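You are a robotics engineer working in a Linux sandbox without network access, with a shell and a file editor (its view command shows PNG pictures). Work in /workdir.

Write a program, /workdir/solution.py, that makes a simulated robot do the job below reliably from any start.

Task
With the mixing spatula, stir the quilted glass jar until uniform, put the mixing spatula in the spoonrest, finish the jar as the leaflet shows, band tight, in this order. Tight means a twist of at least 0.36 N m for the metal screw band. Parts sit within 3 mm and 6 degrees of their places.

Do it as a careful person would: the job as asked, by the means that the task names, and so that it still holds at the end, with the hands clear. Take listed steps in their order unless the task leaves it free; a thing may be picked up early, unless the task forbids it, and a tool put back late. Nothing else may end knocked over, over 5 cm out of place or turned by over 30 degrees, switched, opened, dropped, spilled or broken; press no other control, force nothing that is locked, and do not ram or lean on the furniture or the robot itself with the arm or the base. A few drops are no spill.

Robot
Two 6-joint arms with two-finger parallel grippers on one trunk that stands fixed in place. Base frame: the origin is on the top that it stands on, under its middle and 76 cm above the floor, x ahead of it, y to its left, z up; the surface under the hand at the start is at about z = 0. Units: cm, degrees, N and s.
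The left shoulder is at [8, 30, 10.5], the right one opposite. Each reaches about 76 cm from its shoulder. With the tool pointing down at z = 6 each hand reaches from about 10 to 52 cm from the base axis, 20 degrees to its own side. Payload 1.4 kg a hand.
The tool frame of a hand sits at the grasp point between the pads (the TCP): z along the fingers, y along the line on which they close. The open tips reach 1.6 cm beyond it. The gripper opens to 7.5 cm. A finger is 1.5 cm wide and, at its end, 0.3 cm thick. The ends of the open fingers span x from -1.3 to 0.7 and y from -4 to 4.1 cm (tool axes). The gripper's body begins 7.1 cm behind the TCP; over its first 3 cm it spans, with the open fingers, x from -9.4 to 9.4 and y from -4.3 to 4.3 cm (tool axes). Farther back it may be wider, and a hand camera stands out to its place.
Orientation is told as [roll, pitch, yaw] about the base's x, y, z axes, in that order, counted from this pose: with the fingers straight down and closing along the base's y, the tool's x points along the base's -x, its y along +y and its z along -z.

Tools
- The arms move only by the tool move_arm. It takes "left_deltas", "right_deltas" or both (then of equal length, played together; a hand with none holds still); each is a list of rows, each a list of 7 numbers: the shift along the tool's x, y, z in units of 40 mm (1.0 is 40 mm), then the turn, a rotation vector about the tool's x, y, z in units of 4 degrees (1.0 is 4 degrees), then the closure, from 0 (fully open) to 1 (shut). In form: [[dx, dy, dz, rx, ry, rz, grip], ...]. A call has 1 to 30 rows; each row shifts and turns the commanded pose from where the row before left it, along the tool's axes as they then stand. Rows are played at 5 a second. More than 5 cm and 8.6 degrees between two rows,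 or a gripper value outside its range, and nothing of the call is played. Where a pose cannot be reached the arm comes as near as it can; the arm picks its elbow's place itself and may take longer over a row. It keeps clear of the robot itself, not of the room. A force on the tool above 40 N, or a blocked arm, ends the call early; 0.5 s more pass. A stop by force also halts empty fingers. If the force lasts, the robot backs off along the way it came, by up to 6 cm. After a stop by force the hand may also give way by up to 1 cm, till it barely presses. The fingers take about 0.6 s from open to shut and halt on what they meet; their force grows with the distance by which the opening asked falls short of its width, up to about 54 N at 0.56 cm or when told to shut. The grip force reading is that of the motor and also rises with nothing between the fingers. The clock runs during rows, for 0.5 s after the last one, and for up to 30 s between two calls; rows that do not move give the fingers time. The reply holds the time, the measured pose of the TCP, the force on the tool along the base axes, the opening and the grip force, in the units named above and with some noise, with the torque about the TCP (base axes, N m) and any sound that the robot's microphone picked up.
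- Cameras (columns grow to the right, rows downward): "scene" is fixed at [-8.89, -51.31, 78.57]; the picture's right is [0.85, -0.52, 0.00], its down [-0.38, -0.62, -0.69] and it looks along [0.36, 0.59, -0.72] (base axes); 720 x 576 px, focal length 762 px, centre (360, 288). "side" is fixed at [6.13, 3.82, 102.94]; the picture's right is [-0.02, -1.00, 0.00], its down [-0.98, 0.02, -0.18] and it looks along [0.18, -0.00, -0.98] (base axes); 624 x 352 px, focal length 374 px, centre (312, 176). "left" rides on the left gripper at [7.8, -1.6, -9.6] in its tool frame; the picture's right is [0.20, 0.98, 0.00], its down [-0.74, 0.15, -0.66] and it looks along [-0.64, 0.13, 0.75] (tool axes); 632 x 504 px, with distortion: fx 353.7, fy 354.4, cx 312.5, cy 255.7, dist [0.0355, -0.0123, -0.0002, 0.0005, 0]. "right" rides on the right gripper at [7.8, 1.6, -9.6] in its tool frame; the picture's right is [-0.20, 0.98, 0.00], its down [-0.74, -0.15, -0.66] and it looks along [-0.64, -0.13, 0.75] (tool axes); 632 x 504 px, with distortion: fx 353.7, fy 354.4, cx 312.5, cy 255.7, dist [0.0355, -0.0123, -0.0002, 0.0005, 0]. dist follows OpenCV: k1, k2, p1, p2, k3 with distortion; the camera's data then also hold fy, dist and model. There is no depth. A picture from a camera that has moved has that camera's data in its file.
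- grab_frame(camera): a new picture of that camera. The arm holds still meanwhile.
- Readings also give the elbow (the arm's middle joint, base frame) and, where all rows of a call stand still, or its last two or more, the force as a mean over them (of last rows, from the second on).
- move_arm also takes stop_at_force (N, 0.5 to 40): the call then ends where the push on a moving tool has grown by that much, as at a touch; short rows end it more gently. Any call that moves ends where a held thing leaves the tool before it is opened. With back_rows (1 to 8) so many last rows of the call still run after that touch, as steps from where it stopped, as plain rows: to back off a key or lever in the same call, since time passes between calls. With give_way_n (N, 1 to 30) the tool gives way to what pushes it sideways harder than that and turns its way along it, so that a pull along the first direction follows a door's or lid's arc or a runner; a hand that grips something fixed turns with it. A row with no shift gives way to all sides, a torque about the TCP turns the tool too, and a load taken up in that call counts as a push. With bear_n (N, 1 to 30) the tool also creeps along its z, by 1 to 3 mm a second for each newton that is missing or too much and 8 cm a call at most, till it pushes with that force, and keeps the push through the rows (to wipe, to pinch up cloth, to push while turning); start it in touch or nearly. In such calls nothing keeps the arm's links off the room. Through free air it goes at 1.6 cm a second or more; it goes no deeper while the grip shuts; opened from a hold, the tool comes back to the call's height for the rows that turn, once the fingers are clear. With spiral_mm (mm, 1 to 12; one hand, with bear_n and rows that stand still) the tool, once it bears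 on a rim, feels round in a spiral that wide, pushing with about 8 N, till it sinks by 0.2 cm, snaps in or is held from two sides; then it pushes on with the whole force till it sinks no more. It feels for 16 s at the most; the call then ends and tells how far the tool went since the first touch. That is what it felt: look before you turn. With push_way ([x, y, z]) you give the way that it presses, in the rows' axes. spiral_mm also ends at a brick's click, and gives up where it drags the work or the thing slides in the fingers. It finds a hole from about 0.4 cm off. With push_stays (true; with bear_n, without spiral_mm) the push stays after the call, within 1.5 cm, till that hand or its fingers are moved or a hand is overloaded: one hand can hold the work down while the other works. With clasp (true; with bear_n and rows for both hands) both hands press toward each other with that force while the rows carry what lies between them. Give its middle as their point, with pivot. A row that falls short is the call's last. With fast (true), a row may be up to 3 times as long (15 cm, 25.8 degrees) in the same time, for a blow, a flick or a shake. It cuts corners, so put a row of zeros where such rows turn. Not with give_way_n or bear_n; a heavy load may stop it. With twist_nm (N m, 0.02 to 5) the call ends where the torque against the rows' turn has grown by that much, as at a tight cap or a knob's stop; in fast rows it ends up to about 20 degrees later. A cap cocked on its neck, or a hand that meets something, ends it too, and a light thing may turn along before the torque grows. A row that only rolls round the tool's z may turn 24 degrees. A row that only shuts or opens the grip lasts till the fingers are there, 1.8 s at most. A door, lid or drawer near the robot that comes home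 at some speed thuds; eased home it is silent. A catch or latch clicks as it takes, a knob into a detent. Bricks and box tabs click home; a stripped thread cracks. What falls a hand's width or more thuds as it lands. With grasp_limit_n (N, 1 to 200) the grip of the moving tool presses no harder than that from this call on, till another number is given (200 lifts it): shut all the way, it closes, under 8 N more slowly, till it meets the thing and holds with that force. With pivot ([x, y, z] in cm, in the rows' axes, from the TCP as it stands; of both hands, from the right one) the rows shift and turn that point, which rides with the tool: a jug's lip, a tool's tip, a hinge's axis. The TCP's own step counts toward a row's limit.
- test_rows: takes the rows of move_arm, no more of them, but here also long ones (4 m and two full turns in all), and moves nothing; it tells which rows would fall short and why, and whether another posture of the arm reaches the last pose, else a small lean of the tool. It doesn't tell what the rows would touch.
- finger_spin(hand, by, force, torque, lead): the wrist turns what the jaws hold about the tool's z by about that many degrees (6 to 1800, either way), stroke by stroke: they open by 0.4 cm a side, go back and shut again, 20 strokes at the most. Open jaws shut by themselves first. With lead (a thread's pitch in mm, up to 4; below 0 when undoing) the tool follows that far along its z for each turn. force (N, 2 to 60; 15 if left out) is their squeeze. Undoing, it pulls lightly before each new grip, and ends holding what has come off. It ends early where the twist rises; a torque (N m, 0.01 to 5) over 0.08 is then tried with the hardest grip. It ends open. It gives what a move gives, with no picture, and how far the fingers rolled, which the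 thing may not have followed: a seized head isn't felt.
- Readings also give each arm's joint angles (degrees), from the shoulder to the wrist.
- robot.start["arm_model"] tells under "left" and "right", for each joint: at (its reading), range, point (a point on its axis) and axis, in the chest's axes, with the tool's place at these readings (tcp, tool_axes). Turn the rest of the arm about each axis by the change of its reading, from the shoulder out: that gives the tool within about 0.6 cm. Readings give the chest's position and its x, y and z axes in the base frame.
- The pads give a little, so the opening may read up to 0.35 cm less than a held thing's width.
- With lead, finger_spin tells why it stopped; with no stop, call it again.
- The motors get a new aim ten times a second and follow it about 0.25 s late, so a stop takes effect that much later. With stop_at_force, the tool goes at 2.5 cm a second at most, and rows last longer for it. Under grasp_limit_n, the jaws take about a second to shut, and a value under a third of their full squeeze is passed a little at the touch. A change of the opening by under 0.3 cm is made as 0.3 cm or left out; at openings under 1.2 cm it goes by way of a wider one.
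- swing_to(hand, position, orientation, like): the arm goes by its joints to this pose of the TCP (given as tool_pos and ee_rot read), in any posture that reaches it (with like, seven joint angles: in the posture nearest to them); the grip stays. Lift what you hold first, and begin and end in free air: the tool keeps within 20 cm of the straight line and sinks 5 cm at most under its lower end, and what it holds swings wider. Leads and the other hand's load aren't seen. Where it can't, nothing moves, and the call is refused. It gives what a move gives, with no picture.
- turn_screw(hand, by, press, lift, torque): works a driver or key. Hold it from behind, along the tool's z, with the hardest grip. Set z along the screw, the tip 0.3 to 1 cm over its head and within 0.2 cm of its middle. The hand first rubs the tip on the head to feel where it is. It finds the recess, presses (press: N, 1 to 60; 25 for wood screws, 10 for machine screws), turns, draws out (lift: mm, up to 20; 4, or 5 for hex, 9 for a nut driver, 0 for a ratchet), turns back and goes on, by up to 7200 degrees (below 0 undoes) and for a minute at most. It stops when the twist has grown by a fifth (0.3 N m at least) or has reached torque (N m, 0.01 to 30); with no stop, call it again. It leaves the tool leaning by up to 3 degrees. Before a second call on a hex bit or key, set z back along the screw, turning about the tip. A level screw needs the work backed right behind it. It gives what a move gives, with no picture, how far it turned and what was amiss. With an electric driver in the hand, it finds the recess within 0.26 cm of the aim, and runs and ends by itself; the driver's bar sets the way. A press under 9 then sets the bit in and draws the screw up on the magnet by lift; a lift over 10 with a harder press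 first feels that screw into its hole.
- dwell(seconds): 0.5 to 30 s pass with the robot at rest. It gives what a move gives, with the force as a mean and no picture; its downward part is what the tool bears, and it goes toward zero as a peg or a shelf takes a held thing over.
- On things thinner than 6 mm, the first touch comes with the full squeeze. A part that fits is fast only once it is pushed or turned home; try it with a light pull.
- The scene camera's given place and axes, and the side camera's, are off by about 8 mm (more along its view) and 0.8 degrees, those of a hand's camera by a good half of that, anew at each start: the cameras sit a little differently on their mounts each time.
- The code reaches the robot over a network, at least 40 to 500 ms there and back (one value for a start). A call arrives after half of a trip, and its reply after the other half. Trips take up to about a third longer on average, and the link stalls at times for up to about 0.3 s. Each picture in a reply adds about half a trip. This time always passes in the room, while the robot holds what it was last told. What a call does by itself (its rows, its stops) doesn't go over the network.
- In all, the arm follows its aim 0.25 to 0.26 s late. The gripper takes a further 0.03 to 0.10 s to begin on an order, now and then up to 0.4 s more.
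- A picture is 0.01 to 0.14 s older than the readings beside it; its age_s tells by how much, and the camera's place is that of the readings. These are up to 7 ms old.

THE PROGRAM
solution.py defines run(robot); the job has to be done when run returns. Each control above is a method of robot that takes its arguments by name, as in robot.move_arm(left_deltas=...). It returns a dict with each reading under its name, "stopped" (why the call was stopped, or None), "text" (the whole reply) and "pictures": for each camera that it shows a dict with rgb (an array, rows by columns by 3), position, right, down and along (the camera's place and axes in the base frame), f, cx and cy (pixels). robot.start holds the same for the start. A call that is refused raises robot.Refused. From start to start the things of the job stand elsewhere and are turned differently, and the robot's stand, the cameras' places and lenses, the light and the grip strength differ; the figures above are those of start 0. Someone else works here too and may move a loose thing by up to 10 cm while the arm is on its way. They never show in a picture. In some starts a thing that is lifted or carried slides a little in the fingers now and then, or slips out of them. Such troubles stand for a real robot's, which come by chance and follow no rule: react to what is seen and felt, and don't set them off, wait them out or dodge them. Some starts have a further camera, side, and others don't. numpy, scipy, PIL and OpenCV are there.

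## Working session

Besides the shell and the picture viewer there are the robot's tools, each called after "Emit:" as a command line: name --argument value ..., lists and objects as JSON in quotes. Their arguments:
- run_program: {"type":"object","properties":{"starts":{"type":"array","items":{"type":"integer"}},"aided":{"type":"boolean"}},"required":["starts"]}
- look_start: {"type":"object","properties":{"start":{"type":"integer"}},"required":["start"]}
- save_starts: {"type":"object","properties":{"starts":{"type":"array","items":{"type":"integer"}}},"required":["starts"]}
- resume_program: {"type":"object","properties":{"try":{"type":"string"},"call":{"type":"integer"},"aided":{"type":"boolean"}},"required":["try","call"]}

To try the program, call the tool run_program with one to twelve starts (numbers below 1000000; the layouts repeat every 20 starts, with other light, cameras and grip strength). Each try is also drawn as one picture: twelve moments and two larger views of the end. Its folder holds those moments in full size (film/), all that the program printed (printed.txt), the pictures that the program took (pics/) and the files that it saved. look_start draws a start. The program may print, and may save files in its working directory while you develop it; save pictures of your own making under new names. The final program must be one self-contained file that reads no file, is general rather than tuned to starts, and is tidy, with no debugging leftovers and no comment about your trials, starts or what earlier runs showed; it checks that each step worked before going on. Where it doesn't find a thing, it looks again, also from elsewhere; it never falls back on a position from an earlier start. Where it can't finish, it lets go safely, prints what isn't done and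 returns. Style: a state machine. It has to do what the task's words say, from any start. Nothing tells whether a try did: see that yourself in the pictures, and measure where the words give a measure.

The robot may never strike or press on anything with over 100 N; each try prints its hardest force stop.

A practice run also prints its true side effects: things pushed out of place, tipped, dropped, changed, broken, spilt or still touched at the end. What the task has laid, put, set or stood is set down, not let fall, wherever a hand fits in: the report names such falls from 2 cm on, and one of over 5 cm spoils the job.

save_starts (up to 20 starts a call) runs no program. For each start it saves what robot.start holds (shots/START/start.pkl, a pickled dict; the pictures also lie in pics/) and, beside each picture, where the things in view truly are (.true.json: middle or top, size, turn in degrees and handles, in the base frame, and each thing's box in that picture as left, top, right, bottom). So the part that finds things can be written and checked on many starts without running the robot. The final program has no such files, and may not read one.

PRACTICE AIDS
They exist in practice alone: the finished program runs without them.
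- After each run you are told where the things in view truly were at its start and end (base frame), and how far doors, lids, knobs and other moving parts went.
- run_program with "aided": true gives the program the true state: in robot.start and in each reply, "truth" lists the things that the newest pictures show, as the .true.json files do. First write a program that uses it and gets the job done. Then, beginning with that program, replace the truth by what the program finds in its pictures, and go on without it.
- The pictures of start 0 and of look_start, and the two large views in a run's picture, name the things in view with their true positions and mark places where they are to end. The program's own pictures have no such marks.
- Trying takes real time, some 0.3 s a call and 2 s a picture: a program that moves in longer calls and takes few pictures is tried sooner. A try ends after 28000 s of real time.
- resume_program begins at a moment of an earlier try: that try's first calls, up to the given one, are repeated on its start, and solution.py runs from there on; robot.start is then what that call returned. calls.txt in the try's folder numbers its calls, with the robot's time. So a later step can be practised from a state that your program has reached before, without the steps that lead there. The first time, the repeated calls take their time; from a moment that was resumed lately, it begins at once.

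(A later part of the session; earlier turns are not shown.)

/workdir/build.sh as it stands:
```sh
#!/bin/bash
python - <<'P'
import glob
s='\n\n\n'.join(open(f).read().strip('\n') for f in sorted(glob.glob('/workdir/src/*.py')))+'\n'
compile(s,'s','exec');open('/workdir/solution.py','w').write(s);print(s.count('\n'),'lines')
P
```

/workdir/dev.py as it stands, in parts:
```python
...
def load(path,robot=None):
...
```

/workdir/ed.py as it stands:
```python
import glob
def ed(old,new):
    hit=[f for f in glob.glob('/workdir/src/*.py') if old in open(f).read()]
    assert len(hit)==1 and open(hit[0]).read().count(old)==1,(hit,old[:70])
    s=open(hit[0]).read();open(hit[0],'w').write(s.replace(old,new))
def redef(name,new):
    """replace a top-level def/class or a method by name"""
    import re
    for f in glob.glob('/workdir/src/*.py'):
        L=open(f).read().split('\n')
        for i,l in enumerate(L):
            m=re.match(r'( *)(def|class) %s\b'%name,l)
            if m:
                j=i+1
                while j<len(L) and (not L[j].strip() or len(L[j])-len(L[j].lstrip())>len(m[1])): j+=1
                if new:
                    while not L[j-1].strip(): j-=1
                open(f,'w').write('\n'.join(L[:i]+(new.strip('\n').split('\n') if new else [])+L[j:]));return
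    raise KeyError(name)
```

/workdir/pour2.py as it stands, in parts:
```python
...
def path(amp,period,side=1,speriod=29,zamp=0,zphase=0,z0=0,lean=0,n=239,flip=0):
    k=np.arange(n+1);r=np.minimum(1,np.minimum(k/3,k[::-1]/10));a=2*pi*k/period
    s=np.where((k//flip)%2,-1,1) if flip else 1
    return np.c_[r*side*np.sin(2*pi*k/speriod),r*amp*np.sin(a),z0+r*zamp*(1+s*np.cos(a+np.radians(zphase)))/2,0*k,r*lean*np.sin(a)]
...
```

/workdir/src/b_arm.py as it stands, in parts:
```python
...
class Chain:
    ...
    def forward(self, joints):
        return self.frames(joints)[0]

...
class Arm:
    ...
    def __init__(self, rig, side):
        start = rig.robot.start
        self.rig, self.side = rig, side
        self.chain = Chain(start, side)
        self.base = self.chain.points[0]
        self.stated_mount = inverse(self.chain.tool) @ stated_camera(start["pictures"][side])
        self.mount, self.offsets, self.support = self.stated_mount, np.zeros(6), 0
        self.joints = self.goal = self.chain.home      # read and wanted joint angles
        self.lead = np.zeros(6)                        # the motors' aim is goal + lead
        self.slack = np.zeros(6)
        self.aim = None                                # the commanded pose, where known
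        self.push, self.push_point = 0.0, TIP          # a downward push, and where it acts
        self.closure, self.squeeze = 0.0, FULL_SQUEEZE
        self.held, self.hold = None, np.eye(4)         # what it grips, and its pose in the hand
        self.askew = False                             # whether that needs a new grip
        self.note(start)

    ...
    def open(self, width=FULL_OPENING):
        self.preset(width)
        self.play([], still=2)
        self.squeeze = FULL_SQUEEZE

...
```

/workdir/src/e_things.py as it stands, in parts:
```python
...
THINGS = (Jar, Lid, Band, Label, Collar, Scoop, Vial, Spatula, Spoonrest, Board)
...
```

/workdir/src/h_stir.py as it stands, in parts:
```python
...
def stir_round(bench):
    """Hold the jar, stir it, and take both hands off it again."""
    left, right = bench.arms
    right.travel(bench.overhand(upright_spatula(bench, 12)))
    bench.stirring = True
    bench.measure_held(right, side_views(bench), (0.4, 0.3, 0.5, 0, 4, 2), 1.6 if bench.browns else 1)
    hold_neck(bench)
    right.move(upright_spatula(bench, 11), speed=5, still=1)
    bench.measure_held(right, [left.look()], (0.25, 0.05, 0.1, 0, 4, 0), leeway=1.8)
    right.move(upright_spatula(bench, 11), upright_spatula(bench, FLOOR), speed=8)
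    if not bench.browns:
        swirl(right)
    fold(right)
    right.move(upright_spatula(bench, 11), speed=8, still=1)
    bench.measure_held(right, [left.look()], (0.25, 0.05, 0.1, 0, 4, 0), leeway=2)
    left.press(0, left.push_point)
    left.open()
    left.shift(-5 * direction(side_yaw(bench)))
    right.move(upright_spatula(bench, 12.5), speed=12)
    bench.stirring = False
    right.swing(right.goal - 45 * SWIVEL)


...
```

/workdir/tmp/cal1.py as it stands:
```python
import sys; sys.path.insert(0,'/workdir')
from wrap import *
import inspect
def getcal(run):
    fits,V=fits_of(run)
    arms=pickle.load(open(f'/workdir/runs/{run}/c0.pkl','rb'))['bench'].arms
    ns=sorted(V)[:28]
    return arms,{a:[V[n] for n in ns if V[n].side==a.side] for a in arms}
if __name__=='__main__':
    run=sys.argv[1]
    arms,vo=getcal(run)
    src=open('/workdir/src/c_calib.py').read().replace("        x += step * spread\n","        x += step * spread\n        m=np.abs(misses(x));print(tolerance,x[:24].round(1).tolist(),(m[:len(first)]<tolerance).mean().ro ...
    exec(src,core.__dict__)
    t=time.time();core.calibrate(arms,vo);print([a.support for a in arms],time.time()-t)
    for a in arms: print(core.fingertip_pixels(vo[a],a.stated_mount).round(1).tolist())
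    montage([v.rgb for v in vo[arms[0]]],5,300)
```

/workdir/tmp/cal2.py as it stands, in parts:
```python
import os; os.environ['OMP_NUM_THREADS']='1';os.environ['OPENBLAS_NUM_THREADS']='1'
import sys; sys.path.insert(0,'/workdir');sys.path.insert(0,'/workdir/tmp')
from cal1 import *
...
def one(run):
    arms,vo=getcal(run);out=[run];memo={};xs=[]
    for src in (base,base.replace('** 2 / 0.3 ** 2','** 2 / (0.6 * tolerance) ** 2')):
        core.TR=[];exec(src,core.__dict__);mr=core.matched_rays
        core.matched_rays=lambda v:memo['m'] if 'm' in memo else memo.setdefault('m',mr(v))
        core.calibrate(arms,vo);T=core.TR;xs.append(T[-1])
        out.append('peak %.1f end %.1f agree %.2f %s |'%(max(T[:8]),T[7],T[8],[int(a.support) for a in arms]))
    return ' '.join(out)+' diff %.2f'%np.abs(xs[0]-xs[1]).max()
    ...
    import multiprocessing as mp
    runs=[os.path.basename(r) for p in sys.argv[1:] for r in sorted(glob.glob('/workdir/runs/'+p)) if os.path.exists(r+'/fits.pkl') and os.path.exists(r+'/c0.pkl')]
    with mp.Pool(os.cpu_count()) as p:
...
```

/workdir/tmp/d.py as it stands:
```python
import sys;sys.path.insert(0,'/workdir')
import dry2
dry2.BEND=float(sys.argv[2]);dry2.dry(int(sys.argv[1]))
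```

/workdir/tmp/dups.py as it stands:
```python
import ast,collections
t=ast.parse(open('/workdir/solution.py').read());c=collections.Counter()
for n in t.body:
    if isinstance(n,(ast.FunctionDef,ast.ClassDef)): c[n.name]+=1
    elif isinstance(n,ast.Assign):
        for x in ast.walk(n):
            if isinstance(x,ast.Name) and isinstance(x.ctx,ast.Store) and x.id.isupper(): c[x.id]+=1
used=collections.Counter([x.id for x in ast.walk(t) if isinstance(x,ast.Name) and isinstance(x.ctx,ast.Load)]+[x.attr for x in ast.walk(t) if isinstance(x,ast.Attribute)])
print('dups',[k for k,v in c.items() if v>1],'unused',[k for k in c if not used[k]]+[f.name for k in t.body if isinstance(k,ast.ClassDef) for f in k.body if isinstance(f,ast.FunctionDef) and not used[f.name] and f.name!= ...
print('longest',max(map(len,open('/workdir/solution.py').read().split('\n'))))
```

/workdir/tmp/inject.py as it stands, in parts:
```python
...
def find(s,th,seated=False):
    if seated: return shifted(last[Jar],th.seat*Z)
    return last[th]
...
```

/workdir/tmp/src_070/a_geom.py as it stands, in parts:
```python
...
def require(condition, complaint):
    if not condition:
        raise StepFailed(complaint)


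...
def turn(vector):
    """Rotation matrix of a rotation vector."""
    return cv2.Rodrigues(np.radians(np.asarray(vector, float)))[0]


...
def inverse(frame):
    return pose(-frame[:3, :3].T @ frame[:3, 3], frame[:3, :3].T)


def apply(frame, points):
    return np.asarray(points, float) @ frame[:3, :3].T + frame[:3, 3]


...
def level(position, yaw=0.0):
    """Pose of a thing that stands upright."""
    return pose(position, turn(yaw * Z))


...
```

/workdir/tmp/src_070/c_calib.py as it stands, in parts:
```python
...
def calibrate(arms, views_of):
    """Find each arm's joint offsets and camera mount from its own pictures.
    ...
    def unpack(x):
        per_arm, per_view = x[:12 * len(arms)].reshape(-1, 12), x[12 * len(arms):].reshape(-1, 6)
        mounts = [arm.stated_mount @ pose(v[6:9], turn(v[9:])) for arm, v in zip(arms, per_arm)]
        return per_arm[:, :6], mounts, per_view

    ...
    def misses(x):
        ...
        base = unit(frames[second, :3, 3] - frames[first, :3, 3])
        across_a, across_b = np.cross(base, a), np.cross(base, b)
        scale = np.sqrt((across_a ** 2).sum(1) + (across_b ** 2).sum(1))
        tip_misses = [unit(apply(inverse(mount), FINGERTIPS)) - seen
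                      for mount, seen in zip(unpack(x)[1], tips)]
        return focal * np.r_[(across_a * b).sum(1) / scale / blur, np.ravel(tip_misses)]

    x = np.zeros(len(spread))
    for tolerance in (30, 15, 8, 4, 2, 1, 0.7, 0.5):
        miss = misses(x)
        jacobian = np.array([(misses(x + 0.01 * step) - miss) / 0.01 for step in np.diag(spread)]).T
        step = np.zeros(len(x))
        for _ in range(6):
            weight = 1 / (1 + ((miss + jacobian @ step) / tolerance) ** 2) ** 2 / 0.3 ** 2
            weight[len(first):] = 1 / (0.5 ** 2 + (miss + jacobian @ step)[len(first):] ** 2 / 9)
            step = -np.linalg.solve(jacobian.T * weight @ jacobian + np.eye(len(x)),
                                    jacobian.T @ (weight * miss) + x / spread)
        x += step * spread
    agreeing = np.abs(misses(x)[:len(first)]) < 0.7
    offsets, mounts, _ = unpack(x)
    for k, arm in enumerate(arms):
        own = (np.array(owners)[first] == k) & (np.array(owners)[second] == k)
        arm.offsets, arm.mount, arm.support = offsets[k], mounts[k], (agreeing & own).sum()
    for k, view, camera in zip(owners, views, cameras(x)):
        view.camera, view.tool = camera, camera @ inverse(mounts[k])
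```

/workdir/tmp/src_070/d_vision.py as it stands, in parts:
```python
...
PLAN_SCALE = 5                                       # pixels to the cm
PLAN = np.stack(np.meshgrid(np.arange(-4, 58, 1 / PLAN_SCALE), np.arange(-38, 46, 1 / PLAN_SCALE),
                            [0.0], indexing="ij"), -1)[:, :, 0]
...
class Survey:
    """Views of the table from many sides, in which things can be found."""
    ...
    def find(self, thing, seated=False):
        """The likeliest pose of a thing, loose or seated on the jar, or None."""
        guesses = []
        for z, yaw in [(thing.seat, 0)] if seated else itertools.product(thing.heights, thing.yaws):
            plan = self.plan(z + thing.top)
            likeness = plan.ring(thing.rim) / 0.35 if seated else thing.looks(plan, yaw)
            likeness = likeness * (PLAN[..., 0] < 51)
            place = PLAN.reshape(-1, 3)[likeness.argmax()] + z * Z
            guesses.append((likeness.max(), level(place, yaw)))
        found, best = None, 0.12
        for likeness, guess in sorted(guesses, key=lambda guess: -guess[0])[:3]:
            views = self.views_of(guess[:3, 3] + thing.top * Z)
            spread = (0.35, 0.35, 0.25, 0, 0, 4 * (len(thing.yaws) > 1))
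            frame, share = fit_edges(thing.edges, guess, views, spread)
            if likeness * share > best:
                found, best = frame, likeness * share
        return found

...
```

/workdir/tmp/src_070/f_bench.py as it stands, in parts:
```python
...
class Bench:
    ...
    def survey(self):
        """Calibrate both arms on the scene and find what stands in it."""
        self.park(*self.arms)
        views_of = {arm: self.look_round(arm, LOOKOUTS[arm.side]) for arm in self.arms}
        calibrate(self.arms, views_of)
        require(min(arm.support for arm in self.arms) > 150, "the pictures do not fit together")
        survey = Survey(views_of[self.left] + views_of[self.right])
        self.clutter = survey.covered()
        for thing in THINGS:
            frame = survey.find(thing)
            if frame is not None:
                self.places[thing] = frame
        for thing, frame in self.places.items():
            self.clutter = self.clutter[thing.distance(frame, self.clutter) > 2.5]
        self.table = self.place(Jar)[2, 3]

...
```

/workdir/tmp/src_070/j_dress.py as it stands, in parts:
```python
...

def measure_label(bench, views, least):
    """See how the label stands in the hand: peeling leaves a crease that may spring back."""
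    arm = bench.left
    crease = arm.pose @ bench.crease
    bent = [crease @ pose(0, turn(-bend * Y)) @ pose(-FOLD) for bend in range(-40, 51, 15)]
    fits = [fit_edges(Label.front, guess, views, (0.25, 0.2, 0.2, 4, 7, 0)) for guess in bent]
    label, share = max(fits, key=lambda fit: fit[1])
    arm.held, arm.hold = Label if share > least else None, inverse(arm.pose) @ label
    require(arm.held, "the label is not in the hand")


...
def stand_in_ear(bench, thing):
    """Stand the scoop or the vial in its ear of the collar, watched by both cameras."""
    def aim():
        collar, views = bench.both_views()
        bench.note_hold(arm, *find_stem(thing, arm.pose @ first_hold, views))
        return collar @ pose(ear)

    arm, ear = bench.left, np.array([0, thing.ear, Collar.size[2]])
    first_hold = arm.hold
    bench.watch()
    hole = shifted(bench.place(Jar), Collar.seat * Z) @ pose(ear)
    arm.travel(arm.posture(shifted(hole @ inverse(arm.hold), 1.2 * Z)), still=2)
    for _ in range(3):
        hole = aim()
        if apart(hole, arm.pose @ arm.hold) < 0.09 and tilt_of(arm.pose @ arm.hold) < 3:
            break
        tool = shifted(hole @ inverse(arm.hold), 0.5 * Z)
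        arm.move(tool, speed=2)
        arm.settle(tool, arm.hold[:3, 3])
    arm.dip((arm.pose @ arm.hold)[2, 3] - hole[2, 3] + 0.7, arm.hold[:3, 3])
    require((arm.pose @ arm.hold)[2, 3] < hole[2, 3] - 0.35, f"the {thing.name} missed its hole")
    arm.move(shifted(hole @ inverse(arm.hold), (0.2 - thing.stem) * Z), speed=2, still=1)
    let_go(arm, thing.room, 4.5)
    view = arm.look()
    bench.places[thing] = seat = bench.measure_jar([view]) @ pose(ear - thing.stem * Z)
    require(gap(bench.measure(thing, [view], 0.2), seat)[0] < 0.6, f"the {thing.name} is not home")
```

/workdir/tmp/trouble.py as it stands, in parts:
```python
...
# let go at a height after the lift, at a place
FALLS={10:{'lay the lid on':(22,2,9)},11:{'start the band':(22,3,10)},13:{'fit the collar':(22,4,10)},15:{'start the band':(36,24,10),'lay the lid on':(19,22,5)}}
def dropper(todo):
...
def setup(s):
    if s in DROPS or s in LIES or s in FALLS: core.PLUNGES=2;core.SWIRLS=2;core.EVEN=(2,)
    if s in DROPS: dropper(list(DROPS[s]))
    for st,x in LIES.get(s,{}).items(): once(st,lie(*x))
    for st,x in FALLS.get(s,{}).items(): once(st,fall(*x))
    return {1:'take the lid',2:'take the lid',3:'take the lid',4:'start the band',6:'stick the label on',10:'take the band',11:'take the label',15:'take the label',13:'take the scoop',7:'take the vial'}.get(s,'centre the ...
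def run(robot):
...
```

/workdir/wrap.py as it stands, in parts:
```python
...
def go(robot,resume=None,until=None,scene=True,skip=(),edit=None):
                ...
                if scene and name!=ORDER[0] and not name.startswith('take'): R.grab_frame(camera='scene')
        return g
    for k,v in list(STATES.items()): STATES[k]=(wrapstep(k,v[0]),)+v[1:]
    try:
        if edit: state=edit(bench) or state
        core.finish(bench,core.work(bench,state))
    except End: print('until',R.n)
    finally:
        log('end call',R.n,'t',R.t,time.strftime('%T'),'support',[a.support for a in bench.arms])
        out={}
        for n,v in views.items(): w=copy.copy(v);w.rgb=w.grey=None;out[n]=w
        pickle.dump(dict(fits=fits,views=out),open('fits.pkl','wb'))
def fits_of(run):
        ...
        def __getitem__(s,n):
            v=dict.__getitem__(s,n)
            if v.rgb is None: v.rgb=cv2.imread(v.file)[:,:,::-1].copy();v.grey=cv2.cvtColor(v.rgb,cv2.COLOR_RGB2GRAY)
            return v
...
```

```bash
cd /workdir && sed -n 216,421p src/b_arm.py; ls -d runs/069* | tr '\n' ' '; grep -c "fit" runs/069*/log.txt | tr '\n' ' '
```

```text
        except self.rig.robot.Refused:
            self.aim = None
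        self.goal, self.lead, self.push = joints, np.zeros(6), 0.0

    def play(self, path, still=0):
        """Run through joint angles, one row each, then stand for some rows."""
        if self.aim is None:
            self.anchor()
        if self.aim is None:
            self.aim = self.chain.forward(self.goal)
        path = list(path) + [path[-1] if len(path) else self.goal] * still
        for first in range(0, len(path), 30):
            rows = []
            for goal in path[first:first + 30]:
                lead = self.lead + 5 * (goal - self.goal)
                reach = FRICTION + PLAY
                lead = np.clip(lead, np.minimum(self.lead, -reach), np.maximum(self.lead, reach))
                self.slack = np.clip(self.slack + goal - self.goal, -PLAY, PLAY)
                self.joints = self.joints + goal - self.goal
                rows.append(self.row(goal, lead))
            self.send(rows)

    def row(self, goal, lead):
        """The row to a new aim. The robot rounds rows, so the rest is carried over."""
        torques = self.levers(goal, self.push_point) @ Z * -self.push / 100
        aim = np.clip(goal + lead + np.degrees(torques / STIFFNESS),
                      self.chain.low + 0.3, self.chain.high - 0.3)
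        self.goal, self.lead = goal, lead
        step = inverse(self.aim) @ self.chain.forward(aim)
        shift, twist = step[:3, 3].round(2), turn_vector(step).round(2)
        self.aim = self.aim @ pose(shift, turn(twist))
        return [*(shift / 4).tolist(), *(twist / 4).tolist(), self.closure]

    def send(self, rows):
        try:
            reply = self.rig.call("move_arm", **{f"{self.side}_deltas": rows}, grasp_limit_n=self.squeeze)
        except self.rig.robot.Refused as refusal:
            self.anchor()
            raise StepFailed(f"a move of the {self.side} arm was refused: {refusal}")
        stopped = reply["stopped"] or any("out of reach" in key for key in reply)
        if stopped:
            self.anchor()
        if self.held and self.opening < 0.4 * self.held.width:
            lost, self.held = self.held, None
            raise StepFailed(f"the {lost.name} slipped out of the hand")
        require(not stopped, f"the {self.side} arm stopped: {reply['stopped'] or 'out of reach'}")

    def swing(self, *postures, pace=1.0, still=0):
        """Go through postures on straight lines in joint space."""
        path, last = [], self.goal
        for posture in np.array(postures, float):
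            samples = [self.chain.forward(q) for q in np.linspace(last, posture, 9)]
            length, angle = 8 * np.max([gap(a, b) for a, b in zip(samples, samples[1:])], 0)
            count = int(max(length / 2.8, angle / 6, np.abs(posture - last).max() / 8) / pace) + 1
            path += list(np.linspace(last, posture, count + 1)[1:])
            last = posture
        self.play(path, still)

    def outline(self, opening):
        """Points on the surface of the hand, in the tool's frame."""
        finger = FINGER + Y * opening / 2
        finger = np.array([(a + b) / 2 for a, b in itertools.combinations_with_replacement(finger, 2)])
        return np.vstack([finger, finger * (1, -1, 1), PALM, apply(self.mount, CAMERA_BODY)])

    def raised(self, joints):
        """A posture nearby in which the hand and its load are clear of all that stands."""
        points = self.outline(FULL_OPENING * (1 - self.closure))
        if self.held:
            points = np.vstack([points, apply(self.hold, self.held.corners())])
        for _ in range(40):
            tool = self.true_pose(joints)
            x, y, z = apply(tool, points).T
            low, close = z.min() < HEADROOM, np.hypot(x, y).min() < MAST_ROOM
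            if not (low or close):
                break
            moved = self.joints_for(shifted(tool, 0.6 * (Z if low else X)), joints)
            joints = moved if self.chain.margin(moved) > 2 else joints - (SHOULDER if low else SWIVEL)
        return joints

    def travel(self, posture, still=1):
        """Go to a posture over all that stands on the table."""
        way = [self.raised(joints) for joints in np.linspace(self.goal, posture, 10)]
        self.swing(*way, posture, still=still)

    def follow(self, tools, still=0):
        """Run through tool poses, one row each."""
        path = [self.goal]
        for tool in tools:
            path.append(self.posture(tool, path[-1]))
        self.play(path[1:], still)

    def move(self, *tools, speed=10.0, still=0):
        """Go through tool poses on straight lines, at speed cm a second."""
        path, last = [], self.target
        for tool in tools:
            length, angle = gap(last, tool)
            count = int(max(5 * length / speed, angle / min(6, 2 + speed / 2))) + 1
            path += [blend(last, tool, (k + 1) / count) for k in range(count)]
            last = tool
        self.follow(path, still)

    def shift(self, by, speed=6.0, still=0):
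        self.move(shifted(self.target, by), speed=speed, still=still)

    def settle(self, tool, point=TIP, within=0.05, tries=8):
        """Bring a point of the tool exactly over its place at the given pose.

        Only the wrist moves. It backs off and comes again each time, since a
        sticking joint does not follow a small change of its aim.
        """
        wanted, overshoot = apply(tool, point), np.zeros(6)
        for count in range(tries):
            error = (wanted - apply(self.pose, point))[:2]
            if np.linalg.norm(error) < within * (1 + count / 12):
                break
            levers = np.radians(self.levers(self.joints, point))[3:, :2]
            change = np.linalg.solve(levers @ levers.T + 0.002 * np.eye(3), levers @ error)
            goal = self.joints + np.r_[0, 0, 0, np.clip(change, -2, 2)]
            back, forth = -WRIST * (FRICTION + 0.6), WRIST * (0.8 * FRICTION - overshoot)
            self.send([self.row(goal, lead) for lead in (back, back, forth)])
            overshoot += (self.joints - goal) / (count + 2)
        self.goal, self.lead = self.joints, self.goal + self.lead - self.joints

    def dip(self, depth, point=TIP):
        """Lower a point of the tool by the shoulder alone; the other joints stay stuck."""
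        depth = max(0, depth)
        angle = -depth / np.radians(self.levers(self.joints, point))[1, 2]
        goals = np.linspace(self.joints, self.joints + SHOULDER * angle, int(depth / 0.2) + 3)
        self.send([self.row(goal, SHOULDER * FRICTION) for goal in [*goals, goals[-1], goals[-1]]])
        self.goal = self.joints

    def land(self, tool, height, point=TIP, gate=0.0):
        """Come down on a pose from a height over it; tells how much too high it ends.

        The way is an arc about the shoulder. It is exactly in line at the height gate.
        """
        joints = self.posture(shifted(tool, gate * Z), self.goal)
        rise = np.radians(self.levers(joints, point))[1, 2]
        above = self.true_pose(joints + SHOULDER * (height - gate) / rise)
        self.move(above, speed=4)
        self.settle(above, point, 0.07)
        self.dip(apply(self.pose, point)[2] - apply(tool, point)[2], point)
        return apply(self.pose, point)[2] - apply(tool, point)[2]

    def press(self, force, point=TIP):
        """Bear straight down on what a point of the tool touches."""
        self.push_point = point
        rows = []
        for self.push in np.linspace(self.push, force, int(abs(force - self.push) / 4) + 2):
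            rows.append(self.row(self.goal, self.lead))
        self.send(rows + [self.row(self.goal, self.lead) for _ in range(3)])

    def levers(self, joints, point):
        """How a point of the tool moves for a radian of each joint."""
        tool, points, axes = self.chain.frames(joints + self.offsets)
        return np.cross(axes, apply(tool, point) - points)

    def preset(self, width=FULL_OPENING):
        """Give the fingers an opening during the next move."""
        self.closure, self.held = float(np.clip(1 - width / FULL_OPENING, 0, 1)), None

    def open(self, width=FULL_OPENING):
        self.preset(width)
        self.play([], still=2)
        self.squeeze = FULL_SQUEEZE

    def shut(self, squeeze=FULL_SQUEEZE):
        self.closure, self.squeeze = 1.0, squeeze
        self.play([], still=4)

    def one_sided(self, widths, finger):
        """Run through openings while the finger on that side (1 or -1) stays where it is."""
        start, rows = self.target @ pose(finger * Y * FULL_OPENING * (1 - self.closure) / 2), []
        for width in widths:
            self.preset(width)
            goal = self.posture(start @ pose(-finger * Y * width / 2), self.goal)
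            rows.append(self.row(goal, np.clip(self.lead + 5 * (goal - self.goal), -FRICTION, FRICTION)))
        self.send(rows)

    def look(self):
        picture = self.rig.robot.grab_frame(camera=self.side)["pictures"][self.side]
        view = View(picture, self.pose @ self.mount)
        view.tool, view.opening = self.pose, self.opening
        view.joints = self.joints - self.slack + self.chain.sag(self.joints)
        return view


class Rig:
    """The robot with its two arms."""

    def __init__(self, robot):
        self.robot = robot
        self.left, self.right = Arm(self, "left"), Arm(self, "right")

    def call(self, name, **arguments):
        reply = getattr(self.robot, name)(**arguments)
        self.left.note(reply)
        self.right.note(reply)
        return reply

    def feel(self):
        """Take force readings at rest."""
        self.call("dwell", seconds=0.6)



runs/069_start1 runs/069_start14 runs/069_start16 runs/069_start2 runs/069_start26 runs/069_start3 runs/069_start4 runs/069_start5 runs/069_start57 runs/069_start75 runs/069_start81 runs/069_start9 runs/069_start1/log.txt:12 runs/069_start14/log.txt:132 runs/069_start16/log.txt:127 runs/069_start2/log.txt:12 runs/069_start26/log.txt:117 runs/069_start3/log.txt:13 runs/069_start4/log.txt:35 runs/069_start5/log.txt:131 runs/069_start57/log.txt:86 runs/069_start75/log.txt:127 runs/069_start81/log.txt:122 runs/069_start9/log.txt:90 
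```

```bash
cd /workdir && cat > tmp/cal3.py <<'P'
import os; os.environ['OMP_NUM_THREADS']='1';os.environ['OPENBLAS_NUM_THREADS']='1'
import sys; sys.path.insert(0,'/workdir');sys.path.insert(0,'/workdir/tmp')
from cal1 import *
cv2.setNumThreads(1)
base=open('/workdir/src/c_calib.py').read()
new=base.replace('** 2 / 0.3 ** 2','** 2 / (0.6 * tolerance) ** 2')
H={'jar':5.05,'lid':-.1,'band':.8,'collar':.75,'label':0,'scoop':3.6,'vial':2.7}
def one(run):
    fits,V=fits_of(run);arms=pickle.load(open(f'/workdir/runs/{run}/c0.pkl','rb'))['bench'].arms
    vo={a:[V[n] for n in sorted(V)[:28] if V[n].side==a.side] for a in arms};A={a.side:a for a in arms}
    out=[];memo={};old={n:dict.__getitem__(V,n).camera.copy() for n in V};pars=[]
    for src in (base,new,new.replace('0.7, 0.5)','0.7, 0.5, 0.5, 0.5)')):
        exec(src,core.__dict__);mr=core.matched_rays
        core.matched_rays=lambda v:memo['m'] if 'm' in memo else memo.setdefault('m',mr(v))
        core.calibrate(arms,vo);P=[];T=[]
        for f in fits:
            if f['by'] in('find','measure_held','fit','measure_label') or f['name'] not in H or len(f['views'])!=1 or f['q']<.5 or f['name']=='jar' and f['q']<.55: continue
            n=f['views'][0];v=V[n];a=A[v.side];t=f['truth'];c=np.array(t.get('centre',t.get('top')))
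            cam=a.chain.forward(v.joints+a.offsets)@a.mount
            p=apply(cam@inverse(old[n])@f['F'],H[f['name']]*Z)
            if np.linalg.norm(p-c)<2.5: P.append(p);T.append(c)
        P,T=np.array(P),np.array(T)
        p,t=P-P.mean(0),T-T.mean(0);ang=np.degrees(np.arctan2(np.cross(p,t)[:,2].sum(),(p[:,:2]*t[:,:2]).sum()))
        r=p@turn(ang*Z).T-t
        out+=[np.sqrt((r[:,:2]**2).sum(1).mean()),r[:,2].std(),(P-T)[:,2].mean()]
    return run,len(P),np.array(out)
if __name__=='__main__':
    import multiprocessing as mp
    runs=[os.path.basename(r) for p in sys.argv[1:] for r in sorted(glob.glob('/workdir/runs/'+p)) if os.path.exists(r+'/fits.pkl') and open(r+'/log.txt').read().count('fit')>80]
    al=[]
    with mp.Pool(os.cpu_count()) as p:
        for r,n,o in p.imap(one,runs): print(r,n,o.round(2),flush=True);al.append(o)
    print(np.sqrt((np.array(al)**2).mean(0)).round(3))
P
timeout 570 python tmp/cal3.py '069_start*' '068_start*'
```

```text
069_start14 48 [ 0.2   0.12 -0.13  0.19  0.14 -0.08  0.19  0.14 -0.07]
069_start16 48 [ 0.18  0.13 -0.52  0.17  0.13 -0.49  0.17  0.13 -0.49]
069_start26 44 [ 0.22  0.15 -0.3   0.21  0.16 -0.33  0.21  0.16 -0.33]
069_start5 46 [0.12 0.12 0.08 0.12 0.12 0.   0.12 0.12 0.01]
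069_start57 29 [ 0.22  0.1  -0.38  0.22  0.1  -0.43  0.22  0.1  -0.43]
069_start75 44 [ 0.15  0.14 -0.28  0.13  0.15 -0.39  0.13  0.15 -0.4 ]
069_start81 44 [ 0.12  0.13 -0.02  0.14  0.14 -0.03  0.14  0.14 -0.03]
069_start9 30 [ 0.15  0.11 -0.15  0.15  0.1  -0.21  0.15  0.1  -0.2 ]
[0.17 0.13 0.28 0.17 0.13 0.3  0.17 0.13 0.3 ]
```

```bash
cd /workdir && cat > tmp/fs.py <<'P'
import sys; sys.path.insert(0,'/workdir')
from wrap import *
import collections
good=collections.defaultdict(list);bad=collections.defaultdict(list)
for r in sorted(glob.glob('runs/06[3-9]_start*/fits.pkl')+glob.glob('runs/071_start*/fits.pkl')):
    if '071_start4/' in r: continue
    try: d=pickle.load(open(r,'rb'))
    except Exception as e: continue
    grp=collections.defaultdict(list)
    for i,f in enumerate(d['fits']):
        if f['by']=='find':
            grp[(f['name'],max(f['views'])>62)].append(f)
    for (n,late),fs in grp.items():
        ok=[f['q'] for f in fs if np.linalg.norm(f['F'][:2,3]-np.array(f['truth'].get('centre',f['truth'].get('top')))[:2])<3.5]
        if ok: good[n,late].append(max(ok))
        bad[n,late]+=[f['q'] for f in fs if np.linalg.norm(f['F'][:2,3]-np.array(f['truth'].get('centre',f['truth'].get('top')))[:2])>=3.5]
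for k in sorted(bad): print(k,len(good[k]),np.sort(good[k])[:4].round(2),'bad',len(bad[k]),np.sort(bad[k])[-3:].round(2))
P
python tmp/fs.py
```

```text
('band', False) 83 [0.54 0.54 0.54 0.56] bad 2 [0.26 0.27]
('band', True) 2 [0.65 0.69] bad 12 [0.41 0.41 0.41]
('board', False) 83 [0.54 0.6  0.6  0.61] bad 0 []
('collar', False) 83 [0.59 0.59 0.6  0.61] bad 0 []
('collar', True) 2 [0.49 0.53] bad 0 []
('jar', False) 83 [0.46 0.46 0.46 0.46] bad 0 []
('jar', True) 0 [] bad 1 [0.25]
('label', False) 83 [0.45 0.45 0.46 0.58] bad 0 []
('lid', False) 83 [0.58 0.62 0.63 0.65] bad 0 []
('lid', True) 2 [0.59 0.64] bad 0 []
('scoop', False) 83 [0.58 0.58 0.59 0.59] bad 0 []
('spatula', False) 83 [0.58 0.59 0.59 0.59] bad 2 [0.46 0.48]
('spatula', True) 10 [0.48 0.48 0.58 0.61] bad 4 [0.47 0.5  0.5 ]
('spoonrest', False) 83 [0.72 0.72 0.73 0.73] bad 0 []
('vial', False) 83 [0.71 0.73 0.73 0.73] bad 0 []
```

```bash
cd /workdir && cp -r src tmp/src_071 && python - <<'P'
from ed import *
ed("""            weight = 1 / (1 + ((miss + jacobian @ step) / tolerance) ** 2) ** 2 / 0.3 ** 2
""","""            weight = 1 / (1 + ((miss + jacobian @ step) / tolerance) ** 2) ** 2 / (0.6 * tolerance) ** 2
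""")
ed("""    agreeing = np.abs(misses(x)[:len(first)]) < 0.7
    offsets, mounts, _ = unpack(x)
    for k, arm in enumerate(arms):
        own = (np.array(owners)[first] == k) & (np.array(owners)[second] == k)
        arm.offsets, arm.mount, arm.support = offsets[k], mounts[k], (agreeing & own).sum()
""","""    agreeing = np.abs(misses(x)[:len(first)]) < 0.7
    support = np.bincount(np.array(owners)[first][agreeing], minlength=len(arms))
    require(support.min() > 150 and np.abs(x / spread)[:12 * len(arms)].max() < 6,
            "the pictures do not fit together")
    offsets, mounts, _ = unpack(x)
    for arm, offset, mount in zip(arms, offsets, mounts):
        arm.offsets, arm.mount = offset, mount
""")
ed("""        require(min(arm.support for arm in self.arms) > 150, "the pictures do not fit together")
""","")
ed("""        self.mount, self.offsets, self.support = self.stated_mount, np.zeros(6), 0
""","""        self.mount, self.offsets = self.stated_mount, np.zeros(6)
""")
ed("""            place = PLAN.reshape(-1, 3)[likeness.argmax()] + z * Z
            guesses.append((likeness.max(), level(place, yaw)))
""","""            for _ in range(3):
                row, column = np.unravel_index(likeness.argmax(), likeness.shape)
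                guesses.append((likeness[row, column], level(PLAN[row, column] + z * Z, yaw)))
                cv2.circle(likeness, (int(column), int(row)), 3 * PLAN_SCALE, 0, -1)
""")
ed("""            if likeness * share > best:
""","""            if share > 0.8 * thing.least and likeness * share > best:
""")
P
sed -i "s/,'support',\[a.support for a in bench.arms\])/)/" wrap.py; grep -n "support" *.py tmp/inject.py | head; cat > tmp/refind.py <<'P'
import os; os.environ['OMP_NUM_THREADS']='1';os.environ['OPENBLAS_NUM_THREADS']='1'
import sys; sys.path.insert(0,'/workdir')
from wrap import *
cv2.setNumThreads(1)
def one(run):
    fits,V=fits_of(run);vs=[V[n] for n in sorted(V)[:28]];out=run
    T={f['name']:f['truth'] for f in fits if f['by']=='find' and max(f['views'])<63}
    def err(th,F): return '  - ' if F is None else '%4.1f'%np.linalg.norm(F[:2,3]-np.array(T[th.name].get('centre',T[th.name].get('top')))[:2])
    S=Survey(vs);out+=' all '+' '.join(err(th,S.find(th)) for th in THINGS)
    for name,sub in (('L0',vs[:14:2]),('L',vs[:14]),('R0',vs[14::2]),('R',vs[14:])):
        out+=' | '+name+' '+err(Jar,Survey(sub).find(Jar,True))
    return out
if __name__=='__main__':
    import multiprocessing as mp
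    runs=[os.path.basename(r) for p in sys.argv[1:] for r in sorted(glob.glob('/workdir/runs/'+p)) if os.path.exists(r+'/fits.pkl') and not r.endswith('071_start4')]
    with mp.Pool(2) as p:
        for l in p.imap(one,runs): print(l,flush=True)
P
timeout 560 python tmp/refind.py '071_start*' '069_start*'
```

```text
solution.py:232:        self.mount, self.offsets, self.support = self.stated_mount, np.zeros(6), 0
solution.py:628:        arm.offsets, arm.mount, arm.support = offsets[k], mounts[k], (agreeing & own).sum()
solution.py:1142:        require(min(arm.support for arm in self.arms) > 150, "the pictures do not fit together")
t_calib.py:31:            q=a.chain.solve(T,a.chain.home);T2=a.chain.forward(q+a.offsets);out+=[a.support,T2[:3,3]-T[:3,3],turn_vector(T2@inverse(T))]
071_start0 all  0.3  0.5  0.5  0.5  0.4  0.5  0.4  0.2  0.4  0.5 | L0  0.3 | L  0.3 | R0  0.2 | R  0.2
071_start1 all  1.5  1.5  1.6  1.7  1.6  1.7  1.6  1.4  1.5  1.6 | L0  1.5 | L  1.5 | R0  1.4 | R  1.4
071_start10 all  0.5  0.4  0.4  0.5  0.6  0.6  0.6  0.6  0.7  0.6 | L0  0.5 | L  0.5 | R0  0.4 | R  0.4
071_start11 all  1.0  0.8  1.2  1.6  1.3  1.5  1.5  0.7  1.2  1.4 | L0  1.0 | L  1.0 | R0  1.0 | R  0.9
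071_start13 all  0.9  0.7  1.0  1.6  1.3  1.6  1.6  1.3  1.4  1.4 | L0  0.9 | L  0.9 | R0  0.9 | R  0.9
071_start15 all  0.7  0.8  0.8  1.0  0.8  0.9  0.9  0.4  0.7  0.9 | L0  0.6 | L  0.7 | R0  0.7 | R  0.6
071_start2 all  0.5  0.5  0.5  0.6  0.6  0.6  0.6  0.7  0.7  0.6 | L0  0.5 | L  0.5 | R0  0.5 | R  0.5
071_start3 all  1.0  0.8  0.8  1.2  1.3  1.3  1.3  1.7  1.5  1.3 | L0  1.1 | L  1.0 | R0  1.1 | R  1.1
071_start6 all  0.9  0.9  1.2  1.6  1.3  1.5  1.5  0.8  1.3  1.4 | L0  1.0 | L  1.0 | R0  0.9 | R  0.9
071_start7 all  0.8  0.9  1.0  1.1  1.0  1.1  1.1  0.3  0.9  1.1 | L0  0.7 | L  0.8 | R0  0.7 | R  0.7
071_start9 all  0.5  0.7  0.5  0.3  0.6  0.3  0.4  0.9  0.7  0.5 | L0  0.5 | L  0.5 | R0  0.6 | R  0.6
069_start1 all  1.4  1.5  1.6  1.6  1.5  1.6  1.6  1.4  1.4  1.6 | L0  1.4 | L  1.4 | R0  1.4 | R  1.4
069_start14 all  0.6  0.7  0.8  1.0  0.8  0.9  0.9  0.3  0.6  0.8 | L0  0.6 | L  0.6 | R0  0.6 | R  0.6
069_start16 all  0.8  0.6  0.5  0.4  0.7  0.7  0.7  1.0  0.9  0.6 | L0  0.8 | L  0.8 | R0  0.8 | R  0.8
069_start2 all  0.5  0.5  0.6  0.6  0.6  0.6  0.6  0.8  0.7  0.6 | L0  0.5 | L  0.5 | R0  0.5 | R  0.5
069_start26 all  1.0  1.0  1.3  1.7  1.4  1.7  1.6  0.8  1.5  1.5 | L0  1.0 | L  1.0 | R0  1.0 | R  0.9
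069_start3 all  1.0  0.8  0.8  1.0  1.2  1.1  1.2  1.5  1.4  1.1 | L0  1.0 | L  1.0 | R0  1.2 | R  1.1
069_start4 all  1.0  0.8  0.8  0.9  1.1  1.0  1.0  1.4  1.4  1.0 | L0  1.0 | L  1.0 | R0  1.0 | R  1.0
069_start5 all  1.3  1.5  1.8  2.1  1.7  2.0  1.9  0.8  1.4  1.8 | L0  1.3 | L  1.3 | R0  1.3 | R  1.3
069_start57 all  0.2  0.3  0.3  0.3  0.3  0.3  0.2  0.2  0.4  0.3 | L0  0.2 | L  0.2 | R0  0.2 | R  0.2
069_start75 all  0.6  0.7  0.8  1.0  0.8  0.9  0.9  0.5  0.8  0.9 | L0  0.6 | L  0.6 | R0  0.7 | R  0.6
069_start81 all  1.4  1.5  1.6  1.7  1.5  1.6  1.6  1.4  1.4  1.6 | L0  1.4 | L  1.4 | R0  1.4 | R  1.4
069_start9 all  0.6  0.7  0.5  0.3  0.6  0.3  0.4  1.0  0.8  0.5 | L0  0.6 | L  0.6 | R0  0.6 | R  0.6
```

```bash
cd /workdir
./build.sh && python tmp/dups.py; timeout 500 python tmp/d.py 9 20 2>&1 | tail -20 | cut -c1-220
```

```text
2003 lines
dups [] unused ['run']
longest 108
9 {} t 729 calls 268 stir/hands -0.4@sweep:142; tighten band/joint 0.8@tighten_band:136; tighten band/spatula 0.6@hold_jar:98; tighten band/hands -0.0@twist_band:112; take label/collar 0.0@hold_board:32; stick label on/j
```

```bash
cd /workdir && cp solution.py tmp/sol_072.py && cp -r src tmp/src_072 && python - <<'P'
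s=open('tmp/trouble.py').read()
s=s.replace("core.PLUNGES=2;core.SWIRLS=2;core.EVEN=(2,)","core.PLUNGES=2;core.swirl=lambda arm:None;core.EVEN=(2,)")
s=s.replace("FALLS={10:","LIES[8]={'lay the lid on':(Jar,4,-6),'take the band':(Band,-2,-7),'tighten the band':(Jar,3,-7)}\nLIES[12]={'stir':(Jar,3,-7),'centre the lid':(Jar,-7,-2),'start the band':(Jar,2,-7),'take the collar':(Collar,-7,-3),'take the scoop':(Scoop,-5,3),'take the vial':(Vial,-5,-3)}\nFALLS={10:")
s=s.replace("7:'take the vial'}","7:'take the vial',8:'take the label',12:None}")
open('tmp/trouble.py','w').write(s)
P
cp tmp/trouble.py solution.py
```

```text
(no output)
```

Emit:
run_program --starts '[4,6,8,12]' --aided true

```text
start 4: the program ran to its end; ended at 504 s after 274 calls; force stops 0; side effects: scrub jar/cap is still touched; picture: runs/072_start4/film.png
truly, at the start (base frame, cm): mixing spatula middle [27.0, -16.6, 0.3], turned -18.0 degrees; quilted glass jar middle [31.1, 5.1, 5.1], turned -90.0 degrees; spoonrest inside top [42.0, -7.5, 0.4], turned -90.0 degrees; flat metal lid middle [21.3, 15.0, 2.1], turned -87.0 degrees; round scrub label middle [43.4, 30.4, 3.9], turned -90.0 degrees; jar collar middle [42.2, 12.1, 1.7], turned -90.0 degrees; small wooden scoop middle [46.6, 24.0, 4.5], turned -90.0 degrees; essential oil vial middle [46.6, 18.5, 3.6], turned -90.0 degrees; metal screw band middle [28.5, 24.9, 0.8], turned -60.0 degrees; jar finishing board middle [43.0, 19.5, 2.0], turned -90.0 degrees; lid middle [33.5, 41.5, 7.5], turned -80.0 degrees; vanilla cap middle [26.0, 34.5, 9.8], turned -78.0 degrees; medium measuring spoon middle [30.9, -25.0, 0.6], turned 7.0 degrees; small measuring spoon middle [29.1, -29.9, 0.5], turned -2.0 degrees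; lavender oil bottle middle [33.5, 41.5, 4.0], turned -80.0 degrees; vanilla extract bottle middle [26.0, 34.5, 5.1], turned -78.0 degrees
truly, at the end (base frame, cm): mixing spatula middle [41.9, -7.4, 0.7], turned 89.0 degrees; quilted glass jar middle [31.1, 5.0, 5.1], turned -90.0 degrees; spoonrest inside top [42.0, -7.5, 0.4], turned -90.0 degrees; flat metal lid middle [31.0, 5.1, 10.2], turned -88.0 degrees; round scrub label middle [43.4, 30.4, 3.9], turned -90.0 degrees; jar collar middle [42.2, 12.1, 1.7], turned -90.0 degrees; small wooden scoop middle [46.6, 24.0, 4.5], turned -90.0 degrees; essential oil vial middle [46.6, 18.5, 3.6], turned -90.0 degrees; metal screw band middle [28.5, 25.0, 4.9], turned -60.0 degrees; vanilla extract bottle middle [26.0, 34.5, 5.1], turned -78.0 degrees; vanilla cap middle [26.0, 34.5, 9.8], turned -78.0 degrees; wooden lid rest middle [21.3, 15.0, 1.0], turned -87.0 degrees; jar finishing board middle [43.0, 19.5, 2.0], turned -90.0 degrees; lid middle [33.5, 41.5, 7.5], turned -80.0 degrees; lavender oil bottle middle [33.5, 41.5, 4.0], turned -80.0 degrees; small measuring spoon middle [29.1, -29.9, 0.5], turned -2.0 degrees
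truly, parts that move: kitchen scale tare button slides from 0 (shut) to 2 (open) mm: -0 at the start, -0 to -0 on the way, -0 at the end
! stir 77  the jar is no longer where it was
! lay the spatula in the spoonrest 127  the spoonrest is no longer where it was
! take the lid 167  the lid is no longer where it was
! take the band 242  the band is no longer where it was
until 274

start 6: the program ran to its end; ended at 880 s after 424 calls; force stops 0; side effects: jar label is still touched; picture: runs/072_start6/film.png
truly, at the start (base frame, cm): mixing spatula middle [26.5, -16.3, 0.3], turned -25.0 degrees; quilted glass jar middle [31.1, 5.1, 5.1], turned -90.0 degrees; spoonrest inside top [42.0, -7.5, 0.4], turned -90.0 degrees; flat metal lid middle [23.9, 15.5, 2.1], turned -83.0 degrees; round scrub label middle [43.4, 30.4, 3.9], turned -90.0 degrees; jar collar middle [42.2, 12.1, 1.7], turned -90.0 degrees; small wooden scoop middle [46.6, 24.0, 4.5], turned -90.0 degrees; essential oil vial middle [46.6, 18.5, 3.6], turned -90.0 degrees; metal screw band middle [28.5, 24.9, 0.8], turned -60.0 degrees; jar finishing board middle [43.0, 19.5, 2.0], turned -90.0 degrees; lid middle [33.5, 41.5, 7.5], turned -80.0 degrees; vanilla cap middle [26.0, 34.5, 9.8], turned -78.0 degrees; medium measuring spoon middle [30.9, -25.0, 0.6], turned 7.0 degrees; small measuring spoon middle [29.1, -29.9, 0.5], turned -2.0 degrees; lavender oil bottle middle [33.5, 41.5, 4.0], turned -80.0 degrees; vanilla extract bottle middle [26.0, 34.5, 5.1], turned -78.0 degrees
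truly, at the end (base frame, cm): mixing spatula middle [42.0, -7.9, 0.7], turned 89.0 degrees; quilted glass jar middle [30.8, 5.2, 5.1], turned -90.0 degrees; spoonrest inside top [42.0, -7.5, 0.4], turned -90.0 degrees; flat metal lid middle [30.8, 5.2, 10.2], turned -84.0 degrees; round scrub label middle [42.8, 30.3, 13.3], turned -85.0 degrees; jar collar middle [42.2, 12.0, 1.7], turned -90.0 degrees; small wooden scoop middle [46.6, 23.9, 4.5], turned -90.0 degrees; essential oil vial middle [46.6, 18.4, 3.6], turned -90.0 degrees; metal screw band middle [30.8, 5.2, 9.7], turned -60.0 degrees; jar finishing board middle [43.0, 19.4, 2.0], turned -90.0 degrees; lid middle [33.5, 41.5, 7.5], turned -80.0 degrees; vanilla cap middle [26.0, 34.5, 9.8], turned -78.0 degrees; jar leaflet middle [59.7, 8.7, 13.3], turned -90.0 degrees; brown sugar tub lid middle [48.5, 43.5, 7.2], turned -76.0 degrees; lavender oil bottle middle [33.5, 41.5, 4.0], turned -80.0 degrees; vanilla extract bottle middle [26.0, 34.5, 5.1], turned -78.0 degrees
! lay the lid on 126  the jar is no longer where it was
! centre the lid 164  the lid is no longer where it was
! start the band 226  the lid is no longer where it was
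! take the label 389  the label is no longer where it was
until 424

start 8: the program ran to its end; ended at 683 s after 329 calls; force stops 0; side effects: none; picture: runs/072_start8/film.png
truly, at the start (base frame, cm): mixing spatula middle [24.7, -13.4, 0.3], turned -8.0 degrees; quilted glass jar middle [31.1, 5.1, 5.1], turned -90.0 degrees; spoonrest inside top [42.0, -7.5, 0.4], turned -90.0 degrees; flat metal lid middle [26.0, 14.8, 2.1], turned -86.0 degrees; round scrub label middle [42.6, 30.9, 3.9], turned -88.0 degrees; jar collar middle [41.9, 12.6, 1.7], turned -88.0 degrees; small wooden scoop middle [46.0, 24.6, 4.5], turned -88.0 degrees; essential oil vial middle [46.1, 19.1, 3.6], turned -88.0 degrees; metal screw band middle [28.5, 24.9, 0.8], turned -60.0 degrees; jar finishing board middle [42.5, 20.0, 2.0], turned -88.0 degrees; lid middle [33.5, 41.5, 7.5], turned -80.0 degrees; vanilla cap middle [26.0, 34.5, 9.8], turned -78.0 degrees; medium measuring spoon middle [30.9, -25.0, 0.6], turned 7.0 degrees; small measuring spoon middle [29.1, -29.9, 0.5], turned -2.0 degrees; lavender oil bottle middle [33.5, 41.5, 4.0], turned -80.0 degrees; vanilla extract bottle middle [26.0, 34.5, 5.1], turned -78.0 degrees
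truly, at the end (base frame, cm): mixing spatula middle [41.6, -7.6, 0.7], turned 90.0 degrees; quilted glass jar middle [31.2, 5.6, 5.1], turned -90.0 degrees; spoonrest inside top [42.0, -7.5, 0.4], turned -90.0 degrees; flat metal lid middle [31.2, 5.6, 10.2], turned -92.0 degrees; round scrub label middle [42.6, 30.9, 3.9], turned -88.0 degrees; jar collar middle [41.9, 12.6, 1.7], turned -88.0 degrees; small wooden scoop middle [46.0, 24.6, 4.5], turned -88.0 degrees; essential oil vial middle [46.1, 19.1, 3.6], turned -88.0 degrees; metal screw band middle [31.2, 5.6, 9.7], turned -5.0 degrees; large measuring spoon middle [31.5, -4.2, 0.9], turned 20.0 degrees; spoonrest middle [42.0, -7.5, 0.6], turned -90.0 degrees; wooden lid rest middle [26.0, 14.8, 1.0], turned -86.0 degrees; jar finishing board middle [42.5, 20.0, 2.0], turned -88.0 degrees; vanilla cap middle [26.0, 34.5, 9.8], turned -78.0 degrees; medium measuring spoon middle [30.9, -25.0, 0.6], turned 7.0 degrees; vanilla extract bottle middle [26.0, 34.5, 5.1], turned -78.0 degrees
truly, parts that move: kitchen scale tare button slides from 0 (shut) to 2 (open) mm: -0 at the start, -0 to -0 on the way, -0 at the end
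! lay the lid on 125  the jar is no longer where it was
! take the band 186  the band is no longer where it was
! tighten the band 232  the band is no longer where it was
until 329

start 12: the program ran to its end; ended at 1277 s after 636 calls; force stops 0; side effects: none; picture: runs/072_start12/film.png
truly, at the start (base frame, cm): mixing spatula middle [15.8, -14.9, 0.3], turned 12.0 degrees; quilted glass jar middle [31.1, 5.1, 5.1], turned -90.0 degrees; spoonrest inside top [42.0, -7.5, 0.4], turned -90.0 degrees; flat metal lid middle [21.3, 14.4, 2.1], turned -111.0 degrees; round scrub label middle [43.4, 30.4, 3.9], turned -90.0 degrees; jar collar middle [42.2, 12.1, 1.7], turned -90.0 degrees; small wooden scoop middle [46.6, 24.0, 4.5], turned -90.0 degrees; essential oil vial middle [46.6, 18.5, 3.6], turned -90.0 degrees; metal screw band middle [28.5, 24.9, 0.8], turned -60.0 degrees; jar finishing board middle [43.0, 19.5, 2.0], turned -90.0 degrees; lid middle [33.5, 41.5, 7.5], turned -80.0 degrees; vanilla cap middle [26.0, 34.5, 9.8], turned -78.0 degrees; lavender oil bottle middle [33.5, 41.5, 4.0], turned -80.0 degrees; medium measuring spoon middle [30.9, -25.0, 0.6], turned 7.0 degrees; small measuring spoon middle [29.1, -29.9, 0.5], turned -2.0 degrees; vanilla extract bottle middle [26.0, 34.5, 5.1], turned -78.0 degrees
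truly, at the end (base frame, cm): mixing spatula middle [41.7, -6.8, 0.7], turned 90.0 degrees; quilted glass jar middle [30.9, 5.2, 5.1], turned -92.0 degrees; spoonrest inside top [42.0, -7.5, 0.4], turned -90.0 degrees; flat metal lid middle [31.0, 5.2, 10.2], turned -5.0 degrees; round scrub label middle [31.0, 5.3, 10.4], turned -86.0 degrees; jar collar middle [30.9, 5.2, 10.0], turned -90.0 degrees; small wooden scoop middle [31.0, 0.4, 10.2], turned -86.0 degrees; essential oil vial middle [31.0, 10.1, 9.8], turned -86.0 degrees; metal screw band middle [30.9, 5.2, 9.7], turned 100.0 degrees; vanilla cap middle [26.0, 34.5, 9.8], turned -78.0 degrees; vanilla extract bottle middle [26.0, 34.5, 5.1], turned -78.0 degrees; lid middle [33.5, 41.5, 7.5], turned -80.0 degrees; lavender oil bottle middle [33.5, 41.5, 4.0], turned -80.0 degrees; small measuring spoon middle [29.1, -29.9, 0.5], turned -2.0 degrees; medium measuring spoon middle [30.9, -25.0, 0.6], turned 7.0 degrees; lid middle [30.0, 48.5, 7.5], turned -105.0 degrees
truly, parts that move: kitchen scale tare button slides from 0 (shut) to 2 (open) mm: -0 at the start, -0 to -0 on the way, -0 at the end
! stir 83  the jar is no longer where it was
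! centre the lid 168  the lid is no longer where it was
! start the band 231  the lid is no longer where it was
! take the collar 464  the collar is no longer where it was
! take the scoop 521  the scoop is no longer where it was
! take the vial 580  the vial is no longer where it was
The jar is finished.
```

```bash
cd /workdir && ./build.sh && cmp solution.py tmp/sol_072.py && grep -n -E "import|open\(|pickle|truth" solution.py | grep -v "\.open(\|def open"
```

```text
2003 lines
5:import itertools
7:import cv2
8:import numpy as np
9:from scipy import ndimage
10:from scipy.optimize import least_squares
11:from scipy.spatial.transform import Rotation
```

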